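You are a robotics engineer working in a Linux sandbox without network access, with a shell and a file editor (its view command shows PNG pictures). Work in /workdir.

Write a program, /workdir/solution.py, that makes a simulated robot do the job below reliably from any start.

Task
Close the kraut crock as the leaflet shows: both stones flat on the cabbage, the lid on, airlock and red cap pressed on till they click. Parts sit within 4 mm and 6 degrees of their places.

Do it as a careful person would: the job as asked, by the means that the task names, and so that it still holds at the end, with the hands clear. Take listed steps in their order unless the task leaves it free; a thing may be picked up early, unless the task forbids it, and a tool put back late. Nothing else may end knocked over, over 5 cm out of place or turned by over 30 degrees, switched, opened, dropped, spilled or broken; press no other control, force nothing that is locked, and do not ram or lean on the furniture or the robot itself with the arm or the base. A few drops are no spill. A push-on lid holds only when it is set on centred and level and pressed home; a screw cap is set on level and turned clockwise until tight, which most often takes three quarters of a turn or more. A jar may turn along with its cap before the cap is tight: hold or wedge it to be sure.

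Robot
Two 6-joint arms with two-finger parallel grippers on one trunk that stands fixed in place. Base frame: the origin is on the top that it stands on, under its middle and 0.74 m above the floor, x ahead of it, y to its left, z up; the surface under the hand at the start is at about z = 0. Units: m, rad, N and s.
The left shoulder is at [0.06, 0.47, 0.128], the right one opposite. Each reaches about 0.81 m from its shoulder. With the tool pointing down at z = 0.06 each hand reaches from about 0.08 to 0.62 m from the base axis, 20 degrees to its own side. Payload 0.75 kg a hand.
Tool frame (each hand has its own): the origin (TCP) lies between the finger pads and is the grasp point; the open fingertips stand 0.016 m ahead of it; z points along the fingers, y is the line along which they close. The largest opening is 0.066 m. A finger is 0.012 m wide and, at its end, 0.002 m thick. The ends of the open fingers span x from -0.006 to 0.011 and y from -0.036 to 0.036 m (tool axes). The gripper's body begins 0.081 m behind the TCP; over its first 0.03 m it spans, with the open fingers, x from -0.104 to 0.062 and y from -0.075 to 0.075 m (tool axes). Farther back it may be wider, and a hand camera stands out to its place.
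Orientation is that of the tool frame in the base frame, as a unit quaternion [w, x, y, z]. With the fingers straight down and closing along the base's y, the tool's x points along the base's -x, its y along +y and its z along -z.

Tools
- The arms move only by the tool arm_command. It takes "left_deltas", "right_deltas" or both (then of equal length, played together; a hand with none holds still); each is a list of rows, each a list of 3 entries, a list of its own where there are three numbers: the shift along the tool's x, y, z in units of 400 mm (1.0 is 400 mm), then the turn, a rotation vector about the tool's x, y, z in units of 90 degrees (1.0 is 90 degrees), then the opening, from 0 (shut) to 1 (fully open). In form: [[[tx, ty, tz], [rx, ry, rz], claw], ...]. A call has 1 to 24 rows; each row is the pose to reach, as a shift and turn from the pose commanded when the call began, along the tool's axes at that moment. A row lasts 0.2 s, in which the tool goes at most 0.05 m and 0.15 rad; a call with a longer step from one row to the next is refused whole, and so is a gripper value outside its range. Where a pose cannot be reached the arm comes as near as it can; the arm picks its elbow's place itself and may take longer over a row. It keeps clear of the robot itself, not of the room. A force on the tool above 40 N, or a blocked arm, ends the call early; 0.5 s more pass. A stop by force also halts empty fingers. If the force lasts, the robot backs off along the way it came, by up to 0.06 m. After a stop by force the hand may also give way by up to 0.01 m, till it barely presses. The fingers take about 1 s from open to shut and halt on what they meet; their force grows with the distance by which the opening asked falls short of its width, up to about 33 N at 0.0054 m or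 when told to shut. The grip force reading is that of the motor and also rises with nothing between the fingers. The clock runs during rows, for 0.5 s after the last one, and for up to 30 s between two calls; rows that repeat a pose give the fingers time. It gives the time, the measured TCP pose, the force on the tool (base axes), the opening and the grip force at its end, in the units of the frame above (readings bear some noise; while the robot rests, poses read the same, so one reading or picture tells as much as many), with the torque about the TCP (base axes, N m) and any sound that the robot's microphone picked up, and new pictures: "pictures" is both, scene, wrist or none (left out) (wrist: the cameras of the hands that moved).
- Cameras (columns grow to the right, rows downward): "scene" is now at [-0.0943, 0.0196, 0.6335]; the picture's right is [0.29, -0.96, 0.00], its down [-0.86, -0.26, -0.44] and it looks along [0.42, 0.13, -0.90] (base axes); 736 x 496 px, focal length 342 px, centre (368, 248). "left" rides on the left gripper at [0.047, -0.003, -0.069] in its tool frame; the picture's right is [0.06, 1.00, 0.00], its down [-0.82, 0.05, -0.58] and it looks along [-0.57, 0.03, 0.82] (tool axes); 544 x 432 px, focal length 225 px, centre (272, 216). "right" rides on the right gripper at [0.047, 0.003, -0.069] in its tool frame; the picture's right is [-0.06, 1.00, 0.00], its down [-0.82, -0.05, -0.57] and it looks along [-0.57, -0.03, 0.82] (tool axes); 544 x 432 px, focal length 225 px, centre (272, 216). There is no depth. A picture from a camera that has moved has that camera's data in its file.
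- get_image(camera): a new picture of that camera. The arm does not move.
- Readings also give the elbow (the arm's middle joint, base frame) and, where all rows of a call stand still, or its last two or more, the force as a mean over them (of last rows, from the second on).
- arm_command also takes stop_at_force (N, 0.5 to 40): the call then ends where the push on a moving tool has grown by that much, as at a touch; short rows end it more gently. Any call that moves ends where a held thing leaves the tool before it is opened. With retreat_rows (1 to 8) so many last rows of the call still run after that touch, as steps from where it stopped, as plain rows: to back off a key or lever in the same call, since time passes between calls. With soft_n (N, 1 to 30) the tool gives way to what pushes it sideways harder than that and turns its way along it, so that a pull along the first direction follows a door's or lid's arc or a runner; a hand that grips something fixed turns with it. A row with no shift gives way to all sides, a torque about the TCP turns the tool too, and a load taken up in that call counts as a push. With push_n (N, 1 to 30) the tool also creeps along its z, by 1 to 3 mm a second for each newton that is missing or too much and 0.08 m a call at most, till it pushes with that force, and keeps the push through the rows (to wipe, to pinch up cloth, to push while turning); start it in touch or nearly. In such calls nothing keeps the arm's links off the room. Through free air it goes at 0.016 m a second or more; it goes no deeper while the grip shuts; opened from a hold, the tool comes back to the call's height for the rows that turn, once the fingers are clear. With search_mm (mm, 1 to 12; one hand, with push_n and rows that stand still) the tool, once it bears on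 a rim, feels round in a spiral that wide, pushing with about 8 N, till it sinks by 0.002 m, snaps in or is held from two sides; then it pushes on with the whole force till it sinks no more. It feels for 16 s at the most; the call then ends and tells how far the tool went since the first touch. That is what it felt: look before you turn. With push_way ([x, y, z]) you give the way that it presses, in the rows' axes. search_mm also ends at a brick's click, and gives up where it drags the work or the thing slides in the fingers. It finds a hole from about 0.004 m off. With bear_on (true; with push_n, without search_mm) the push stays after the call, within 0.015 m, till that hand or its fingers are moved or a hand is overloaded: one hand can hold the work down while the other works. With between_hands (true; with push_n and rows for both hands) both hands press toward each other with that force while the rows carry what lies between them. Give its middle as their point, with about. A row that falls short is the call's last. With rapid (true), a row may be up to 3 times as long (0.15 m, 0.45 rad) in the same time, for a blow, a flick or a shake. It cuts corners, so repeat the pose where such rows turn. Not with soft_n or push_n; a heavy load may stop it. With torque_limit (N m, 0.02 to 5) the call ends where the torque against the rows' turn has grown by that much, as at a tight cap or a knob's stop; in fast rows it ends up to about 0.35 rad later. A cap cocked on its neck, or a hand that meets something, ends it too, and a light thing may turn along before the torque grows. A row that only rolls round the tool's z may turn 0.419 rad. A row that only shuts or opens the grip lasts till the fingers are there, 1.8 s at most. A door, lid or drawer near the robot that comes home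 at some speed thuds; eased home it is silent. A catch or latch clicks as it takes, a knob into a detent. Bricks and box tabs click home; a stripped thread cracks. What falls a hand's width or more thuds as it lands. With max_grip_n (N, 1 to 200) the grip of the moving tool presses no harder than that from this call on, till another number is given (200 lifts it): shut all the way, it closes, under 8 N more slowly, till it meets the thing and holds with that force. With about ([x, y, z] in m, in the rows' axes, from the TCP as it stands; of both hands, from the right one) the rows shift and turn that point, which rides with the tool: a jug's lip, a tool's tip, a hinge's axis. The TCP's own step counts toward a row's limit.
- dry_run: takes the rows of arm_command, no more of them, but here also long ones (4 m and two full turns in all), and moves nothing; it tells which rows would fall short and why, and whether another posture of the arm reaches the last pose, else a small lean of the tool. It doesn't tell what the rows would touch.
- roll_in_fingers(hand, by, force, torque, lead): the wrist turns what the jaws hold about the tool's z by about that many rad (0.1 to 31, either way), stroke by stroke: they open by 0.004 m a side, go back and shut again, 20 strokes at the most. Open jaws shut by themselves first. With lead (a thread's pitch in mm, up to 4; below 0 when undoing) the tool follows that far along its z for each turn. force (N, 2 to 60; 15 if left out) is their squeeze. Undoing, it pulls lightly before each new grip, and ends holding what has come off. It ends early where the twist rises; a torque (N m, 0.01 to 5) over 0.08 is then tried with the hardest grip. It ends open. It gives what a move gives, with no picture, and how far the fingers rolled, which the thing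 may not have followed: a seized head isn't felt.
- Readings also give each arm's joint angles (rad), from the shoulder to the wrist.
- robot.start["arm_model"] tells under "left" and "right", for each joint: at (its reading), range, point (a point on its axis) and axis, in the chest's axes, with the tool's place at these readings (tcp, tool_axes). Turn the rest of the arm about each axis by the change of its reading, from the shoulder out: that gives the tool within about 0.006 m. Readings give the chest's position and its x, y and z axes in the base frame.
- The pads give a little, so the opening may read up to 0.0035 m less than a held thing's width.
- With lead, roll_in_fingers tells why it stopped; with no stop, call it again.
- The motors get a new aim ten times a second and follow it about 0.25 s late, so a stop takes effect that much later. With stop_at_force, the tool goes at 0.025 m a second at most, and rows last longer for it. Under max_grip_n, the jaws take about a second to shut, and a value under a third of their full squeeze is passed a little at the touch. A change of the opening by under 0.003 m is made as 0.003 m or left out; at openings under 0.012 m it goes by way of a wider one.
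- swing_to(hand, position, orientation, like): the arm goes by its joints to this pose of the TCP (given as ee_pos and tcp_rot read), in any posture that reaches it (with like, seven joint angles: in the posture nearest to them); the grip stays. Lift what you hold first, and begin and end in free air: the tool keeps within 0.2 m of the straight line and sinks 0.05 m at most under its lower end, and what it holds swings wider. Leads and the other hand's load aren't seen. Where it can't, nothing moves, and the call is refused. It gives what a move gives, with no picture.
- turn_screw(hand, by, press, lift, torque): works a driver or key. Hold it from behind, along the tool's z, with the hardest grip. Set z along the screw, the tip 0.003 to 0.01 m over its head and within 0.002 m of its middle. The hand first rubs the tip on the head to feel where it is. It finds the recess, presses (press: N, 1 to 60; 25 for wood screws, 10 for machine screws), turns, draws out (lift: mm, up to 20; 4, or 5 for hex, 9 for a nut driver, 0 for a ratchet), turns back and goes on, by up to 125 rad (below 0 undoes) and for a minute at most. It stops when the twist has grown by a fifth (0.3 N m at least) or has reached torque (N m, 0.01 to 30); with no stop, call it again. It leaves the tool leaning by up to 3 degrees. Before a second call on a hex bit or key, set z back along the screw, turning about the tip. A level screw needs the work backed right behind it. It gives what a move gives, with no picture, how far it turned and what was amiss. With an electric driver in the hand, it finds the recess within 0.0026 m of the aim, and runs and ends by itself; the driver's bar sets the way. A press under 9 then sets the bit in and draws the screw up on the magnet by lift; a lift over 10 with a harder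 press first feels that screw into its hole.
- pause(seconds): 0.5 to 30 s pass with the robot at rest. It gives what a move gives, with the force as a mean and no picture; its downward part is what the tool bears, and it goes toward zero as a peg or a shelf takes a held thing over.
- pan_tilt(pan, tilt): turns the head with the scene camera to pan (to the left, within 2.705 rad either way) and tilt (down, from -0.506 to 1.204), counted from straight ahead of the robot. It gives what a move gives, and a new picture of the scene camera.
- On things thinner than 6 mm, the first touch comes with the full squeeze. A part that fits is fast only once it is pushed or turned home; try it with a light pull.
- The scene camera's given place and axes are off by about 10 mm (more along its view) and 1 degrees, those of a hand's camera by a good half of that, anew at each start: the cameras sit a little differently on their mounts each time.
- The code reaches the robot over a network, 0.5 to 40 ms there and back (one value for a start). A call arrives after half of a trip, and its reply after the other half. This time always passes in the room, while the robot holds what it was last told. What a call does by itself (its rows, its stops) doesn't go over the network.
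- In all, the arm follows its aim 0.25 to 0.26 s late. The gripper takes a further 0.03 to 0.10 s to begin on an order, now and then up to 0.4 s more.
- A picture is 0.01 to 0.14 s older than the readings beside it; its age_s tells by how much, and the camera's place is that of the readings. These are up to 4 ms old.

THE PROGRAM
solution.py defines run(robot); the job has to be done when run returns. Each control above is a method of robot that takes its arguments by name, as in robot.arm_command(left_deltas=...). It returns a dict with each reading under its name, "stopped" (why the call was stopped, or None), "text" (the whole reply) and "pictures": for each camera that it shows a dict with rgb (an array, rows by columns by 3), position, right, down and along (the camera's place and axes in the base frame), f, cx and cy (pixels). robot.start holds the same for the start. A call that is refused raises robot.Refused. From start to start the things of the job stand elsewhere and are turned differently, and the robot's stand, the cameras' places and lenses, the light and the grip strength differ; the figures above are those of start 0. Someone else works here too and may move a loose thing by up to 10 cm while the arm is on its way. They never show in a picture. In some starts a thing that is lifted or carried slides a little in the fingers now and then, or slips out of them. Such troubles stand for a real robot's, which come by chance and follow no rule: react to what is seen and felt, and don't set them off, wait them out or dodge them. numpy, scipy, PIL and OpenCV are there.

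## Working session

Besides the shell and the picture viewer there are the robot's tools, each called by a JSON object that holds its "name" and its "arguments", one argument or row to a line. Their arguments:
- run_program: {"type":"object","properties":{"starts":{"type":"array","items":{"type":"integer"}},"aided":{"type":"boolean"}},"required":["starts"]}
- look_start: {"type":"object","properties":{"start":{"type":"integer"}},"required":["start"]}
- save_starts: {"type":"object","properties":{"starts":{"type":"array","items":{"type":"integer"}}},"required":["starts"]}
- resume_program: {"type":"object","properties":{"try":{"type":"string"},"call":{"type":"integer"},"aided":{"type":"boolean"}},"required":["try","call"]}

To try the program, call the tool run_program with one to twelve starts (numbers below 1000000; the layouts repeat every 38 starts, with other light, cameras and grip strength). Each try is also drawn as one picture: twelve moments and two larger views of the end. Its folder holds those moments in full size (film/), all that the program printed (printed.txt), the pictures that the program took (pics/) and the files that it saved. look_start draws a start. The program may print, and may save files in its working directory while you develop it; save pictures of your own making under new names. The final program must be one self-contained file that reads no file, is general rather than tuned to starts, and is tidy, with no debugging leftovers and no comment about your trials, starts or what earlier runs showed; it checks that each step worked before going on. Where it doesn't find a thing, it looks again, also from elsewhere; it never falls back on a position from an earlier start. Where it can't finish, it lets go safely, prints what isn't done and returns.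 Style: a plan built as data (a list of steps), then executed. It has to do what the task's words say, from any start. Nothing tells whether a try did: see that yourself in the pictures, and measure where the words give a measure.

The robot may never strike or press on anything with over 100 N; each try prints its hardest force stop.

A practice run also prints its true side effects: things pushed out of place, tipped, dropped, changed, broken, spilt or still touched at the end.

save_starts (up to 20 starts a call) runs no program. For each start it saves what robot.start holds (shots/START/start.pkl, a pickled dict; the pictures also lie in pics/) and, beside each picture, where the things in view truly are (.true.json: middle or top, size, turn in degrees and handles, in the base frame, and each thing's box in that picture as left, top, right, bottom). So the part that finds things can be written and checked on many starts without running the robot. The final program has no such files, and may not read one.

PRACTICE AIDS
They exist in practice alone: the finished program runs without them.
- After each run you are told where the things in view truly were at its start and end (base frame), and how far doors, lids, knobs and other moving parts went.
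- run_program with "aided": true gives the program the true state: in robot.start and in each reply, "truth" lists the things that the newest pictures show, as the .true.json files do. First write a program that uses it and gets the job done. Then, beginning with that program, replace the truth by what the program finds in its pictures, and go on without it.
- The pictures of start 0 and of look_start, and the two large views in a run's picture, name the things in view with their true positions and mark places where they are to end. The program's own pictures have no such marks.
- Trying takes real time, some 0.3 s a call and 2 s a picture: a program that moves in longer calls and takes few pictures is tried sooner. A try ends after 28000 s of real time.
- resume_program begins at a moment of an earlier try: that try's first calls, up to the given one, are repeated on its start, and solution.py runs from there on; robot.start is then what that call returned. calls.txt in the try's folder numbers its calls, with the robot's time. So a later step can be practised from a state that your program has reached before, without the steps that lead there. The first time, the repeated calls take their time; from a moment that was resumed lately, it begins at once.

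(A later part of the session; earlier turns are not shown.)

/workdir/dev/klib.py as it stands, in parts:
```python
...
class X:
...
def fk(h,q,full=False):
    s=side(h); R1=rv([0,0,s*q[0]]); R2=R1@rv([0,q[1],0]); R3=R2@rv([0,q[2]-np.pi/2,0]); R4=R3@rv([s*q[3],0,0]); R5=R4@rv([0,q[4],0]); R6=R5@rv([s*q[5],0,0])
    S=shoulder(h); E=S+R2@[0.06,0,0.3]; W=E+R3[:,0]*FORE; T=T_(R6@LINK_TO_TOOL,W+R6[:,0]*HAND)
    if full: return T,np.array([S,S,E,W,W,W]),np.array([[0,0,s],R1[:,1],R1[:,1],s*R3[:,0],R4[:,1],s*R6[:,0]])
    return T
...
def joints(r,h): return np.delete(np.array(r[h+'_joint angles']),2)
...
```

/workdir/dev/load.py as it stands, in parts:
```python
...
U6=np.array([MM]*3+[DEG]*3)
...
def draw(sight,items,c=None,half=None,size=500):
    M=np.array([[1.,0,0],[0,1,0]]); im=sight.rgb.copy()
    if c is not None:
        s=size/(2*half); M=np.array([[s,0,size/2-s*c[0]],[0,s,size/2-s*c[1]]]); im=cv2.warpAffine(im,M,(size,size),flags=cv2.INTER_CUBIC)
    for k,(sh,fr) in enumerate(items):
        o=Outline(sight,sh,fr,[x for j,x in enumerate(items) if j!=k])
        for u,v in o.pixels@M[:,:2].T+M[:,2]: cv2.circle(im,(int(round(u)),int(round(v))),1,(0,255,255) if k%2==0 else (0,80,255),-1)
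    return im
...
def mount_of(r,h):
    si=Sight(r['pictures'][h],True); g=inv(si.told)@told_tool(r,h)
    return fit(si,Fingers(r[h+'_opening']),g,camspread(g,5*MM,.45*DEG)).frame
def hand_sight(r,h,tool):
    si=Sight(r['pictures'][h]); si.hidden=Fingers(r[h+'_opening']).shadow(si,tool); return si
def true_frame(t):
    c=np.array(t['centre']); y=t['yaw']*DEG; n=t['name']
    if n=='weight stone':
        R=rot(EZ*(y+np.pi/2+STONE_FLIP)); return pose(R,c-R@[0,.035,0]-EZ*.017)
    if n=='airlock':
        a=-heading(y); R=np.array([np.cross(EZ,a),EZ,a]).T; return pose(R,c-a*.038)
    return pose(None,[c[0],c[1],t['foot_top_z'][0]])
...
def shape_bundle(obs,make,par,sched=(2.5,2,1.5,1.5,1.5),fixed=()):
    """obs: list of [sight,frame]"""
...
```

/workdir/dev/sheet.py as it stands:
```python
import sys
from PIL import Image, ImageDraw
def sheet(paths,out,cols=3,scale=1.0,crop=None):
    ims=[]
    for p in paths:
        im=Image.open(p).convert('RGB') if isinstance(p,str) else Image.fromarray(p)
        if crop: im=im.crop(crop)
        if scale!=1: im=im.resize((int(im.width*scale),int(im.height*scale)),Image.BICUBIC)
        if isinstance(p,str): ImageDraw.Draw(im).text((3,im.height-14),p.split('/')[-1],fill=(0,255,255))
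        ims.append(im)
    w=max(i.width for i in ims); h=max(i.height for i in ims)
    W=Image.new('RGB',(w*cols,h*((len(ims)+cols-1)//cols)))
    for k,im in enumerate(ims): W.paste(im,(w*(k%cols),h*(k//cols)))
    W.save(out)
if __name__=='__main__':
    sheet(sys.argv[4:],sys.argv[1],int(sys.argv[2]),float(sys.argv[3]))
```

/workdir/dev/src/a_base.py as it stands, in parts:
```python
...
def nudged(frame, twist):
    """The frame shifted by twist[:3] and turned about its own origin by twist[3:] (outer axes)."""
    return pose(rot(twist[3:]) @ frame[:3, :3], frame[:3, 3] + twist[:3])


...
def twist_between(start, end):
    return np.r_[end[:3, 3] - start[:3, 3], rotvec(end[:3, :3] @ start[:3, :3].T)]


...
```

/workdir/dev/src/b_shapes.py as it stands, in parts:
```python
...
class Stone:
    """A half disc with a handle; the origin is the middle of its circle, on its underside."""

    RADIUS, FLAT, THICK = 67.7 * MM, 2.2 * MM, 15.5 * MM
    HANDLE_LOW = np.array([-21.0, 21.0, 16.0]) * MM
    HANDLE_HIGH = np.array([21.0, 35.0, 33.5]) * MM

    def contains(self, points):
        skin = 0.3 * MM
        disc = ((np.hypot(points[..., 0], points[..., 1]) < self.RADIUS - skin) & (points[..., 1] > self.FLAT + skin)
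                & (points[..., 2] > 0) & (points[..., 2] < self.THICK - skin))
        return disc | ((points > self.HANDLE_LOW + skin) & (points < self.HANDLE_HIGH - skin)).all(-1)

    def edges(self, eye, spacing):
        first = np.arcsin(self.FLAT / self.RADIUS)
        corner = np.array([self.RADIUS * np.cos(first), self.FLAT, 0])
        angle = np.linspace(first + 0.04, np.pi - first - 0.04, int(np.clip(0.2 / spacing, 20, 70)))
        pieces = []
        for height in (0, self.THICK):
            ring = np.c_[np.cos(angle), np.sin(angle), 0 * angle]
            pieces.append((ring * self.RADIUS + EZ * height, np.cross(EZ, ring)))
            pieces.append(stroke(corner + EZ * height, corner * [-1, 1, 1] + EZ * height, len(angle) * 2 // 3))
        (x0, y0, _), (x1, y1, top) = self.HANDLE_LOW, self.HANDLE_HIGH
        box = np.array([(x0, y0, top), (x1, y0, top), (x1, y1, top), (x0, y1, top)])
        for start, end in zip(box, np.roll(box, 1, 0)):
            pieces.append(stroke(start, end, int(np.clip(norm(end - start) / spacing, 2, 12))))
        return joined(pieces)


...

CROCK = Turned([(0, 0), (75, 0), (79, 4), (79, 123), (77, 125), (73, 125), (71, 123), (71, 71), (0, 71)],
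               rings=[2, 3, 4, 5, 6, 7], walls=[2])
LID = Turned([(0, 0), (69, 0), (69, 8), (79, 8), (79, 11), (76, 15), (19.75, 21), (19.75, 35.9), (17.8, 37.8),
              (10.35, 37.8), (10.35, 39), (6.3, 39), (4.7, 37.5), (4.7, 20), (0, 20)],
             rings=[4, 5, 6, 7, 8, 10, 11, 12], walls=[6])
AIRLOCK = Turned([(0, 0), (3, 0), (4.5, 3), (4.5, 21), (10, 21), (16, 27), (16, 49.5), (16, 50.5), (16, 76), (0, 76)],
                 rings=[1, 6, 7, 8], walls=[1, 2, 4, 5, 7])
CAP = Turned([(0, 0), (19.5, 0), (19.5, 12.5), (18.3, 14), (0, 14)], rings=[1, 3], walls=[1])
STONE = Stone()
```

View /tmp/a.png

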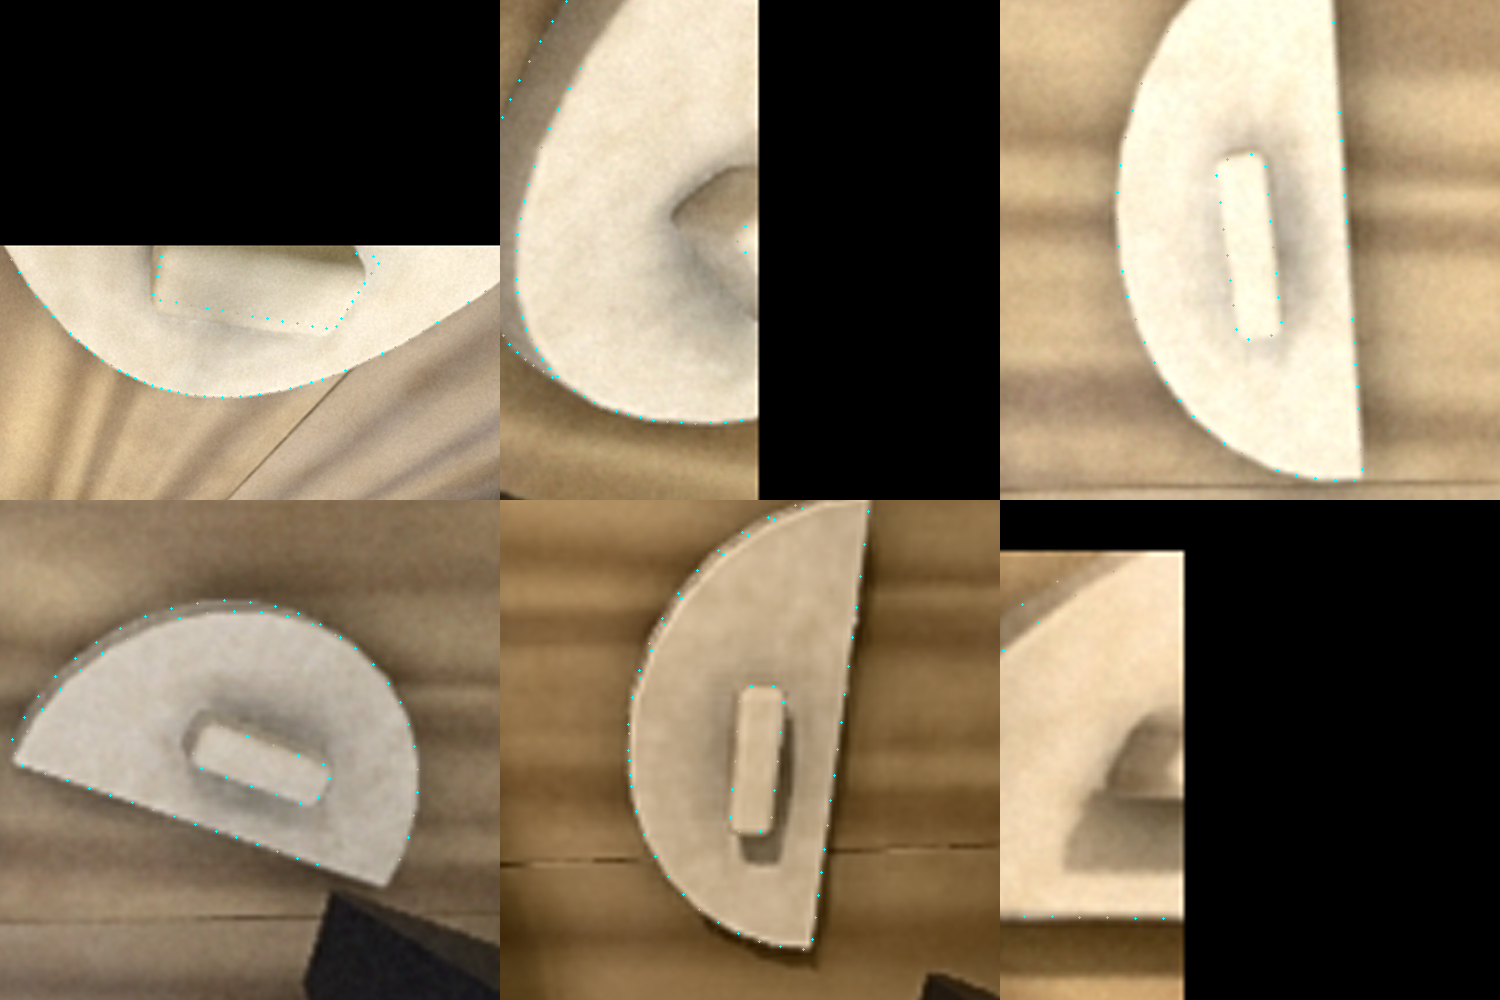

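```bash
cd /workdir/dev && python3 - <<'EOF'
s=open('src/b_shapes.py').read()
s=s.replace("67.7 * MM, 2.2 * MM, 15.5 * MM","67.7 * MM, 2.2 * MM, 14 * MM").replace("[-21.0, 21.0, 16.0]","[-21.0, 23.6, 13.0]").replace("[21.0, 35.0, 33.5]","[21.0, 36.4, 30.6]").replace("for height in (0, self.THICK)","for height in (0.9 * MM, self.THICK)")
s=s.replace("[(0, 0), (75, 0), (79, 4), (79, 123), (77, 125), (73, 125), (71, 123), (71, 71), (0, 71)]","[(0, 0), (75, 0), (79, 5.6), (79, 122.8), (77.05, 125), (72.9, 125), (71.05, 122.8), (70.4, 72),\n                (0, 72)]")
s=s.replace("(76, 15), (19.75, 21)","(76.1, 15), (19.7, 21)")
s=s.replace("""[(0, 0), (3, 0), (4.5, 3), (4.5, 21), (10, 21), (16, 27), (16, 49.5), (16, 50.5), (16, 76), (0, 76)],
                 rings=[1, 6, 7, 8]""","""[(0, 0), (3.45, 0), (4.47, 3.2), (4.47, 19.6), (10.8, 19.6), (16, 24.5), (16, 48.65), (16, 50.1),
                  (16, 76), (0, 76)], rings=[1, 4, 5, 6, 7, 8]""")
s=s.replace("[(0, 0), (19.5, 0), (19.5, 12.5), (18.3, 14), (0, 14)], rings=[1, 3]","[(0, 0), (19.5, 0), (19.5, 13.2), (18.3, 14), (0, 14)], rings=[1, 2]")
open('src/b_shapes.py','w').write(s)
EOF
OMP_NUM_THREADS=1 python3 t11.py | tail -3; cat > t13.py <<'EOF'
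from load import *
import klib
from scipy.optimize import least_squares
F=pickle.load(open('fits.pkl','rb'))
def cross_m(p): return np.array([[0,-p[2],p[1]],[p[2],0,-p[0]],[-p[1],p[0],0]])
P={}
for f in F:
    if f['m']['quality']>.6: P.setdefault((f['run'],f['h'],f['i']),[]).append(f)
D={}
for key,fs in P.items():
    told=fs[0]['told']; tool=fs[0]['tool']; T=told.copy()
    for it in range(4):
        H=np.diag([1/.02**2]*3+[1/.1**2]*3); g=H@twist_between(T,told)
        for f in fs:
            pr=lambda T:tool@inv(T)@f['W']; p0=pr(T)
            J=np.array([twist_between(p0,pr(nudged(T,e*1e-6)))/1e-6 for e in np.eye(6)]).T
            I=f['m']['information']; I=np.linalg.solve(np.eye(6)+I@np.diag([(.4*MM)**2]*3+[(.3*DEG)**2]*3),I)
            r=twist_between(p0,f['m']['frame'])
            if f['name']!='weight stone':
                a=f['m']['frame'][:3,2]; r[3:]=np.cross(p0[:3,2],a)
            H+=J.T@I@J; g+=J.T@I@r
        T=nudged(T,np.linalg.solve(H,g))
    D[key]=dict(e=twist_between(told,T),H=H,q=fs[0]['q'],told=told,n=len(fs))
pickle.dump(D,open('errs.pkl','wb'))
for key,d in D.items():
    if key[0]=='006_start2' and d['n']>1: print(key[1:],(d['e']/U6).round(1),(np.sqrt(np.diag(np.linalg.inv(d['H'])))/U6).round(1),d['q'].round(2))
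EOF
python3 t13.py
```

```text
kraut crock [0.587 0.652 0.724 0.773 0.804 0.895]
crock lid [0.58  0.675 0.754 0.806 0.897 0.984]
weight stone [0.698 0.767 0.819 0.871 0.914 0.955]
('left', 0) [ 0.2 -3.2 -0.3 -0.2 -1.8  0.5] [1.2 0.9 0.4 0.2 0.3 0.2] [0.9  0.28 1.13 0.   1.75 0.9 ]
('right', 0) [ -1.7 -12.8   2.2   1.6   4.9   0.1] [1.1 0.7 0.5 0.1 0.3 0.1] [ 0.88  0.17  1.29 -0.    1.7   0.88]
('left', 9) [-0.4 -4.9  0.2 -0.3 -1.4  0.4] [1.  0.7 0.5 0.1 0.3 0.1] [ 1.21  0.39  1.11 -0.02  1.66 -0.58]
('left', 12) [ 0.2 -3.7  0.5 -0.5 -1.4  0.6] [1.2 0.9 0.4 0.2 0.3 0.1] [1.09 0.4  0.9  0.   1.85 0.6 ]
('left', 13) [ 0.8 -3.8  0.8 -0.3 -1.1  0.3] [1.1 0.9 0.4 0.2 0.3 0.1] [1.1  0.39 0.98 0.   1.79 0.61]
('left', 14) [ 0.9 -3.6  0.6 -0.4 -1.2  0.3] [1.1 0.8 0.4 0.2 0.3 0.1] [1.1  0.38 1.02 0.01 1.76 0.61]
('left', 17) [ 0.  -3.1  1.4 -0.7 -1.3  0.1] [1.  1.  0.8 0.2 0.2 0.2] [ 1.13 -0.39  1.98 -0.02  1.15  0.03]
('left', 35) [ 1.4 -2.9 -0.2 -0.1 -1.3  0.6] [1.6 1.5 0.7 0.3 0.3 0.2] [ 0.95  0.25  0.98  0.01  1.9  -0.71]
('left', 39) [ 0.5 -3.5  0.3 -1.  -1.5  0.3] [1.3 1.  0.6 0.2 0.3 0.1] [ 1.26  0.19  1.19 -0.    1.77  0.82]
('right', 51) [  4.2 -14.6   6.4  -0.6   4.5   0.4] [0.9 0.6 0.4 0.1 0.2 0.1] [ 1.25  0.69  0.67 -0.01  1.78  2.5 ]
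('right', 52) [  1.6 -14.9   4.5   0.5   5.2   0.4] [1.3 0.9 0.5 0.2 0.3 0.2] [1.06 0.35 1.04 0.01 1.75 0.3 ]
('right', 53) [  1.1 -15.    4.3   0.5   5.2   0.6] [1.4 0.9 0.5 0.2 0.3 0.2] [1.04 0.35 1.02 0.01 1.78 0.28]
('right', 54) [  1.  -15.    4.2   0.5   5.1   0.5] [1.4 0.9 0.5 0.2 0.3 0.2] [1.03 0.34 1.   0.01 1.79 0.27]
('right', 58) [  1.5 -14.5   4.9  -0.    4.5   0.5] [0.8 0.6 0.3 0.1 0.2 0.1] [ 1.05  0.53  0.84  0.01  1.76 -1.62]
('right', 59) [  1.6 -14.7   4.7   0.1   4.7   0.5] [0.8 0.6 0.3 0.1 0.2 0.1] [ 1.04  0.53  0.84  0.01  1.76 -1.63]
('right', 60) [  1.1 -14.9   4.9   0.1   4.5   0.5] [0.8 0.6 0.3 0.1 0.2 0.1] [ 1.04  0.55  0.81  0.01  1.77 -1.63]
('right', 61) [  2.6 -13.4   5.3  -0.2   5.    1.1] [1.2 0.9 0.6 0.2 0.3 0.1] [ 1.04  0.69  0.54 -0.    1.92  0.04]
('right', 67) [ -0.5 -15.9   3.6   0.5   4.5   0.8] [1.5 1.2 0.7 0.2 0.3 0.2] [ 1.02  0.3   1.01  0.01  1.82 -0.72]
('right', 69) [  4.  -14.8   7.2  -1.1   5.2   0.2] [1.1 1.1 0.6 0.2 0.3 0.2] [ 1.28  0.5   0.9  -0.    1.75  0.42]
('right', 73) [  1.7 -15.1   4.8   0.3   4.6   1.4] [1.2 1.4 0.9 0.3 0.3 0.2] [ 0.92  0.66  0.48  0.    1.99 -0.9 ]
```

```bash
cd /workdir/dev && cat > t14.py <<'EOF'
from load import *
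import klib
D=pickle.load(open('errs.pkl','rb'))
logs={}
def lastdir(run,h,i):
    if run not in logs: logs[run]=[klib.joints(r,'left').tolist()+klib.joints(r,'right').tolist() if 'left_ee_pos' in r else None for _,_,r in pickle.load(open(f'../runs/{run}/log.pkl','rb'))]
    Q=np.array([q for q in logs[run][:i+1] if q])[:,:6] if h=='left' else np.array([q for q in logs[run][:i+1] if q])[:,6:]
    s=np.zeros(6)
    for d in np.diff(Q,axis=0): s=np.clip(s+d/0.006,-1,1)
    return s
def design(key,d,terms):
    h=key[1]; T,pts,ax=klib.fk(h,d['q'],True); J=np.r_[np.cross(ax,T[:3,3]-pts).T,ax.T]; cols=[];sd=[]
    masses=[(0.8,(pts[1]+pts[2])/2,2),(0.7,(pts[2]+pts[3])/2,4),(0.9,pts[3]+.08*T[:3,2]-.01*T[:3,0],6)]
    tau=np.array([sum(m*9.81*ax[j]@np.cross(p-pts[j],-EZ) for m,p,n in masses if j<n) for j in range(6)])
    if 'o' in terms: cols+=list(J.T); sd+=[.04]*6
    if 'g' in terms: cols+=[J[:,j]*tau[j] for j in (1,2,3,4)]; sd+=[.005,.005,.02,.02]
    if 'b' in terms: s=lastdir(key[0],h,key[2]); cols+=list((J*s).T); sd+=[.005]*6
    if 'm' in terms: cols+=[np.r_[a,0,0,0] for a in T[:3,:3].T]+[np.r_[0,0,0,a] for a in T[:3,:3].T]; sd+=[.0005]*3+[.004]*3
    if 's' in terms: cols+=[np.r_[a,0,0,0] for a in np.eye(3)]+[np.r_[np.cross(a,T[:3,3]-pts[0]),a] for a in (EX,EY)]; sd+=[.002]*3+[.005]*2
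    if 'l' in terms: cols+=list((J*(d['q']-[1,.3,1.2,0,1.5,0])).T); sd+=[.01]*6
    return np.array(cols).T,np.array(sd)
for terms in ('','o','om','ogm','obm','ogbm','ogbms','ogbml'):
    R=[];X=[];chi=[]
    for grp in sorted({(k[0][4:],k[1]) for k in D}):
        ks=[k for k in D if (k[0][4:],k[1])==grp]
        if terms:
            A=[design(k,D[k],terms) for k in ks]; w=np.ones(len(ks))
            for it in range(4):
                H=np.diag(1/A[0][1]**2); g=0
                for k,(a,_),ww in zip(ks,A,w): H=H+a.T@D[k]['H']@a*ww; g=g+a.T@D[k]['H']@D[k]['e']*ww
                x=np.linalg.solve(H,g); r=[D[k]['e']-a@x for k,(a,_) in zip(ks,A)]; c=np.array([e@D[k]['H']@e for k,e in zip(ks,r)]); w=1/(1+c/20)
            X.append((grp,x*1000))
        else: r=[D[k]['e'] for k in ks]; c=np.array([e@D[k]['H']@e for k,e in zip(ks,r)])
        R+=[e/U6 for k,e in zip(ks,r) if D[k]['n']>1]; chi+=list(c)
    print(terms,np.sqrt(np.mean(np.square(R),0)).round(2),np.percentile(chi,[50,90,99]).round(1))
    if terms in('om','ogbm'):
        for g,x in X: print('   ',g[0][5:],g[1][0],' '.join('%.1f'%v for v in x))
EOF
python3 t14.py
```

```text
 [2.74 6.85 2.61 1.28 2.66 2.05] [1236.3 4228.  8720.9]
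o [1.69 1.72 0.99 0.35 0.32 0.32] [ 14.6  49.4 154.7]
om [1.48 1.49 0.77 0.29 0.3  0.27] [  9.9  36.1 150.5]
    0 l -17.5 -1.9 2.4 31.4 12.2 -6.4 0.3 0.3 -0.5 1.6 -1.3 0.1
    0 r 16.1 -1.1 5.2 -28.0 -28.6 24.0 0.5 0.6 1.5 -0.2 0.0 0.2
    2 l 15.0 -2.3 1.9 -25.3 -19.8 15.3 0.5 0.1 0.3 3.7 1.3 -0.2
    2 r -36.4 -10.5 -5.2 64.7 56.4 -27.7 0.7 -0.7 1.2 -3.6 -1.2 -0.3
    5 l -22.3 -2.5 5.9 53.2 7.8 -110.0 0.6 -0.4 -0.7 1.5 -0.2 1.1
    5 r -14.3 -0.1 1.3 7.6 32.8 -37.3 -0.5 -1.8 1.3 -7.4 0.8 -0.4
    7 l 9.9 1.7 1.5 -21.9 -10.2 -39.2 0.4 -0.2 0.5 3.4 1.1 0.4
    7 r 25.0 2.5 -3.6 -71.6 4.6 -15.9 -0.8 0.7 1.2 -0.0 1.5 -0.2
ogm [1.39 1.46 0.71 0.28 0.31 0.26] [  7.4  34.4 144.2]
obm [1.44 1.51 0.75 0.29 0.31 0.26] [  9.5  34.1 146.5]
ogbm [1.37 1.47 0.69 0.28 0.31 0.25] [  6.3  33.2 140.2]
    0 l -18.0 -2.5 3.6 31.8 12.3 -7.1 0.0 -0.6 1.9 9.4 -0.5 0.1 0.2 -0.4 0.6 -0.0 0.3 0.2 0.1 1.2 -1.2 0.1
    0 r 16.2 -6.4 2.1 -28.1 -28.8 24.1 0.5 1.3 9.1 -0.5 -0.0 -0.1 0.1 0.5 0.2 0.1 0.2 0.6 2.1 -0.0 0.5 0.2
    2 l 15.1 -2.1 -5.7 -25.3 -17.9 15.4 0.1 1.7 7.8 -3.9 -0.1 0.4 0.6 0.0 0.1 -1.1 0.3 0.1 0.4 4.1 0.7 -0.2
    2 r -35.8 -13.7 9.5 63.1 49.1 -28.7 0.2 -2.0 -20.5 5.5 0.1 -0.1 -0.1 -0.1 0.4 -3.4 1.0 -1.0 -0.0 -5.1 -0.6 -0.3
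    5 l -21.8 -4.9 -25.4 52.7 13.3 -109.4 1.0 6.6 18.0 17.5 0.1 0.0 0.5 0.4 0.1 1.0 0.6 -0.3 0.0 1.8 -2.0 1.1
    5 r -15.2 9.1 7.7 7.7 33.8 -40.2 -0.9 -3.0 -7.3 11.0 0.7 -0.4 -0.8 0.9 -0.6 -0.2 0.1 -1.6 1.4 -7.6 -0.7 -0.4
    7 l 9.3 7.4 -3.0 -21.7 -9.5 -39.8 -0.6 0.7 8.3 -2.7 -1.4 -1.1 -3.3 0.2 -2.4 -0.5 0.6 -0.1 0.2 3.3 2.0 0.4
    7 r 25.7 4.6 -25.7 -72.1 6.6 -15.6 -0.1 5.2 -1.9 -3.6 -0.5 -0.6 -0.3 -0.4 -0.2 -1.3 -0.7 0.6 1.4 -0.6 1.6 -0.2
ogbms [0.67 1.03 0.42 0.2  0.18 0.14] [ 3.3 11.8 34.8]
ogbml [1.26 1.29 0.48 0.26 0.29 0.23] [  5.2  26.  113.7]
```

```bash
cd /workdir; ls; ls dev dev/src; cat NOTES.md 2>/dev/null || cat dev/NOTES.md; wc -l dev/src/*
```

```text
dev
layouts.txt
pics
runs
shots
solution.py
start0
dev:
NOTES.md
bundle.py
e1.py
e2.py
errs.pkl
fit0.py
fits.pkl
kin0.py
klib.py
load.py
mounts.pkl
sheet.py
src
t1.py
t10.py
t11.py
t12.py
t13.py
t14.py
t2.py
t3.py
t4.py
t5.py
t6.py
t7.py
t8.py
t9.py
vlib.py
xlib.py

dev/src:
a_base.py
b_shapes.py
c_fit.py
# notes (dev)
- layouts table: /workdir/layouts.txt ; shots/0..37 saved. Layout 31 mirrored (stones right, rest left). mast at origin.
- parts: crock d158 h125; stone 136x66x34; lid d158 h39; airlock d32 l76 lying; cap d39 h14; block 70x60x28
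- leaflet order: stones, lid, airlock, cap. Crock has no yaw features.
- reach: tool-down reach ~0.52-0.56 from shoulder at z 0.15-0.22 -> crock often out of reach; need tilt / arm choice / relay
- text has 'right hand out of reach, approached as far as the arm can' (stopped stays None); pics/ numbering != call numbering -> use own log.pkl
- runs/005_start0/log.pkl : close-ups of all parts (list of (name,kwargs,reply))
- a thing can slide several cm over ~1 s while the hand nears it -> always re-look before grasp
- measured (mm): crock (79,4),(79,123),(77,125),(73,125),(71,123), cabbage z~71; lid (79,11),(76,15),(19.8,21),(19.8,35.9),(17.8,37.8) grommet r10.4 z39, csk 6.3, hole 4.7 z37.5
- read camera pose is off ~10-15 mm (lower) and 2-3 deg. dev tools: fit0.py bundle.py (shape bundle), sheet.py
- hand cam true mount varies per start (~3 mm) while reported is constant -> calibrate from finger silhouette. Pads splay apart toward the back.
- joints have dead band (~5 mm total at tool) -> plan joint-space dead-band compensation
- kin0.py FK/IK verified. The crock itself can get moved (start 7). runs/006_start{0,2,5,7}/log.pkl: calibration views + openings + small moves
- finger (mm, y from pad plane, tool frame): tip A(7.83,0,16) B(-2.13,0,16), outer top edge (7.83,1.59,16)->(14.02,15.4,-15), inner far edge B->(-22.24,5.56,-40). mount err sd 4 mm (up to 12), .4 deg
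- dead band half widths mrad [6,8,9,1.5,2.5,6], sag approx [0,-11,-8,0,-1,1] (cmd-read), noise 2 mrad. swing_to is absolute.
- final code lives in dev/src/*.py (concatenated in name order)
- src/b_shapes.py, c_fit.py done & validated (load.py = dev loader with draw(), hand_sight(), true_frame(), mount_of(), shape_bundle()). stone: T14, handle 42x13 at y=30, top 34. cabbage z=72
   71 dev/src/a_base.py
  121 dev/src/b_shapes.py
  186 dev/src/c_fit.py
  378 total
```

```bash
cd /workdir/dev; cat src/a_base.py src/b_shapes.py
```

```text
import cv2
import numpy as np
from scipy.spatial.transform import Rotation

EX, EY, EZ = np.eye(3)
DEG = np.pi / 180
MM = 0.001


# ---------------------------------------------------------------- geometry

def rot(vector):
    return cv2.Rodrigues(np.asarray(vector, float).reshape(3, 1))[0]


def rotvec(matrix):
    return Rotation.from_matrix(matrix).as_rotvec()


def pose(rotation=None, place=(0, 0, 0)):
    out = np.eye(4)
    if rotation is not None:
        out[:3, :3] = rotation
    out[:3, 3] = place
    return out


def inv(frame):
    return pose(frame[:3, :3].T, -frame[:3, :3].T @ frame[:3, 3])


def apply(frame, points):
    return np.asarray(points) @ frame[:3, :3].T + frame[:3, 3]


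def nudged(frame, twist):
    """The frame shifted by twist[:3] and turned about its own origin by twist[3:] (outer axes)."""
    return pose(rot(twist[3:]) @ frame[:3, :3], frame[:3, 3] + twist[:3])


def shifted(frame, offset):
    return pose(frame[:3, :3], frame[:3, 3] + offset)


def twist_between(start, end):
    return np.r_[end[:3, 3] - start[:3, 3], rotvec(end[:3, :3] @ start[:3, :3].T)]


def norm(vector):
    return float(np.linalg.norm(vector))


def unit(vectors):
    return vectors / (np.linalg.norm(vectors, axis=-1, keepdims=True) + 1e-12)


def heading(angle):
    return np.array([np.cos(angle), np.sin(angle), 0.0])


def bearing(vector):
    return float(np.arctan2(vector[1], vector[0]))


def wrapped(angle):
    return (angle + np.pi) % (2 * np.pi) - np.pi


def tilt_of(frame):
    return float(np.arccos(np.clip(frame[2, 2], -1, 1)))


# ---------------------------------------------------------------- shapes of the parts

def stroke(start, end, count):
    """Points and directions along a straight edge."""
    share = (np.arange(count)[:, None] + 0.5) / count
    return start + share * (end - start), np.tile(unit(end - start), (count, 1))


def joined(pieces):
    return np.vstack([piece[0] for piece in pieces]), np.vstack([piece[1] for piece in pieces])


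class Turned:
    """A body of revolution about z, from its (radius, height) profile in millimetres."""

    CELL = 0.25 * MM

    def __init__(self, profile, rings, walls):
        self.profile, self.rings, self.walls = np.array(profile, float) * MM, rings, walls
        cells = self.profile / self.CELL + [0, 4]
        grid = np.zeros((int(cells[:, 1].max()) + 6, int(cells[:, 0].max()) + 6), np.uint8)
        cv2.fillPoly(grid, [np.round(cells * 16).astype(np.int32)], 1, shift=4)
        self.grid = cv2.erode(grid, np.ones((3, 3), np.uint8)) > 0

    def contains(self, points):
        row = np.clip(points[..., 2] / self.CELL + 4.5, 0, self.grid.shape[0] - 1)
        column = np.minimum(np.hypot(points[..., 0], points[..., 1]) / self.CELL + 0.5, self.grid.shape[1] - 1)
        return self.grid[row.astype(int), column.astype(int)]

    def edges(self, eye, spacing):
        pieces = []
        for radius, height in self.profile[self.rings]:
            count = int(np.clip(2 * np.pi * radius / spacing, 14, 110))
            angle = np.arange(count) * 2 * np.pi / count
            pieces.append((np.c_[radius * np.cos(angle), radius * np.sin(angle), np.full(count, height)],
                           np.c_[-np.sin(angle), np.cos(angle), np.zeros(count)]))
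        for wall in self.walls:
            (r0, z0), (r1, z1) = self.profile[wall:wall + 2]
            cosine = (r0 + (r1 - r0) * (eye[2] - z0) / (z1 - z0)) / max(norm(eye[:2]), 1e-9)
            for side in (1, -1) if abs(cosine) < 1 else ():
                out = heading(bearing(eye) + side * np.arccos(cosine))
                count = int(np.clip(abs(z1 - z0) / spacing, 2, 30))
                pieces.append(stroke(out * r0 + EZ * z0, out * r1 + EZ * z1, count))
        return joined(pieces)


class Stone:
    """A half disc with a handle; the origin is the middle of its circle, on its underside."""

    RADIUS, FLAT, THICK = 67.7 * MM, 2.2 * MM, 14 * MM
    HANDLE_LOW = np.array([-21.0, 23.6, 13.0]) * MM
    HANDLE_HIGH = np.array([21.0, 36.4, 30.6]) * MM

    def contains(self, points):
        skin = 0.3 * MM
        disc = ((np.hypot(points[..., 0], points[..., 1]) < self.RADIUS - skin) & (points[..., 1] > self.FLAT + skin)
                & (points[..., 2] > 0) & (points[..., 2] < self.THICK - skin))
        return disc | ((points > self.HANDLE_LOW + skin) & (points < self.HANDLE_HIGH - skin)).all(-1)

    def edges(self, eye, spacing):
        first = np.arcsin(self.FLAT / self.RADIUS)
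        corner = np.array([self.RADIUS * np.cos(first), self.FLAT, 0])
        angle = np.linspace(first + 0.04, np.pi - first - 0.04, int(np.clip(0.2 / spacing, 20, 70)))
        pieces = []
        for height in (0.9 * MM, self.THICK):
            ring = np.c_[np.cos(angle), np.sin(angle), 0 * angle]
            pieces.append((ring * self.RADIUS + EZ * height, np.cross(EZ, ring)))
            pieces.append(stroke(corner + EZ * height, corner * [-1, 1, 1] + EZ * height, len(angle) * 2 // 3))
        (x0, y0, _), (x1, y1, top) = self.HANDLE_LOW, self.HANDLE_HIGH
        box = np.array([(x0, y0, top), (x1, y0, top), (x1, y1, top), (x0, y1, top)])
        for start, end in zip(box, np.roll(box, 1, 0)):
            pieces.append(stroke(start, end, int(np.clip(norm(end - start) / spacing, 2, 12))))
        return joined(pieces)


class Fingers:
    """The outline of both fingers at one opening, in the tool's frame."""

    TIP_NEAR, TIP_FAR = np.array([7.83, 0, 16]) * MM, np.array([-2.13, 0, 16]) * MM
    BACK_START, BACK_END = np.array([7.83, 1.59, 16]) * MM, np.array([14.02, 15.4, -15]) * MM
    PAD_END = np.array([-22.24, 5.56, -40]) * MM

    def __init__(self, opening):
        self.opening = opening

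    def on(self, side, point):
        return (point + EY * self.opening / 2) * [1, side, 1]

    def contains(self, points):
        return np.zeros(points.shape[:-1], bool)

    def edges(self, eye, spacing):
        lines = ((self.BACK_START, self.BACK_END, 24), (self.TIP_NEAR, self.TIP_FAR, 8),
                 (self.TIP_FAR, self.PAD_END, 28))
        pieces = [stroke(self.on(side, a), self.on(side, b), count) for a, b, count in lines for side in (1, -1)]
        return joined([(points[1:-1], ways[1:-1]) for points, ways in pieces])

    def shadow(self, sight, tool):
        """The part of the picture that the fingers hide; tool is their frame as the camera has it."""
        mask = np.zeros(sight.rgb.shape[:2], np.uint8)
        knee = self.BACK_START + 1.6 * (self.BACK_END - self.BACK_START)
        heel = self.TIP_FAR + 1.35 * (self.PAD_END - self.TIP_FAR)
        for side in (1, -1):
            corners = [knee + EY * 0.1, knee, self.BACK_START, self.TIP_NEAR, self.TIP_FAR, heel, heel + EY * 0.1]
            outline = sight.pixels(apply(tool, [self.on(side, corner) for corner in corners]))
            cv2.fillPoly(mask, [np.round(outline).astype(np.int32)], 1)
        return cv2.dilate(mask, np.ones((11, 11), np.uint8)) > 0


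CROCK = Turned([(0, 0), (75, 0), (79, 5.6), (79, 122.8), (77.05, 125), (72.9, 125), (71.05, 122.8), (70.4, 72),
                (0, 72)],
               rings=[2, 3, 4, 5, 6, 7], walls=[2])
LID = Turned([(0, 0), (69, 0), (69, 8), (79, 8), (79, 11), (76.1, 15), (19.7, 21), (19.75, 35.9), (17.8, 37.8),
              (10.35, 37.8), (10.35, 39), (6.3, 39), (4.7, 37.5), (4.7, 20), (0, 20)],
             rings=[4, 5, 6, 7, 8, 10, 11, 12], walls=[6])
AIRLOCK = Turned([(0, 0), (3.45, 0), (4.47, 3.2), (4.47, 19.6), (10.8, 19.6), (16, 24.5), (16, 48.65), (16, 50.1),
                  (16, 76), (0, 76)], rings=[1, 4, 5, 6, 7, 8], walls=[1, 2, 4, 5, 7])
CAP = Turned([(0, 0), (19.5, 0), (19.5, 13.2), (18.3, 14), (0, 14)], rings=[1, 2], walls=[1])
STONE = Stone()
```

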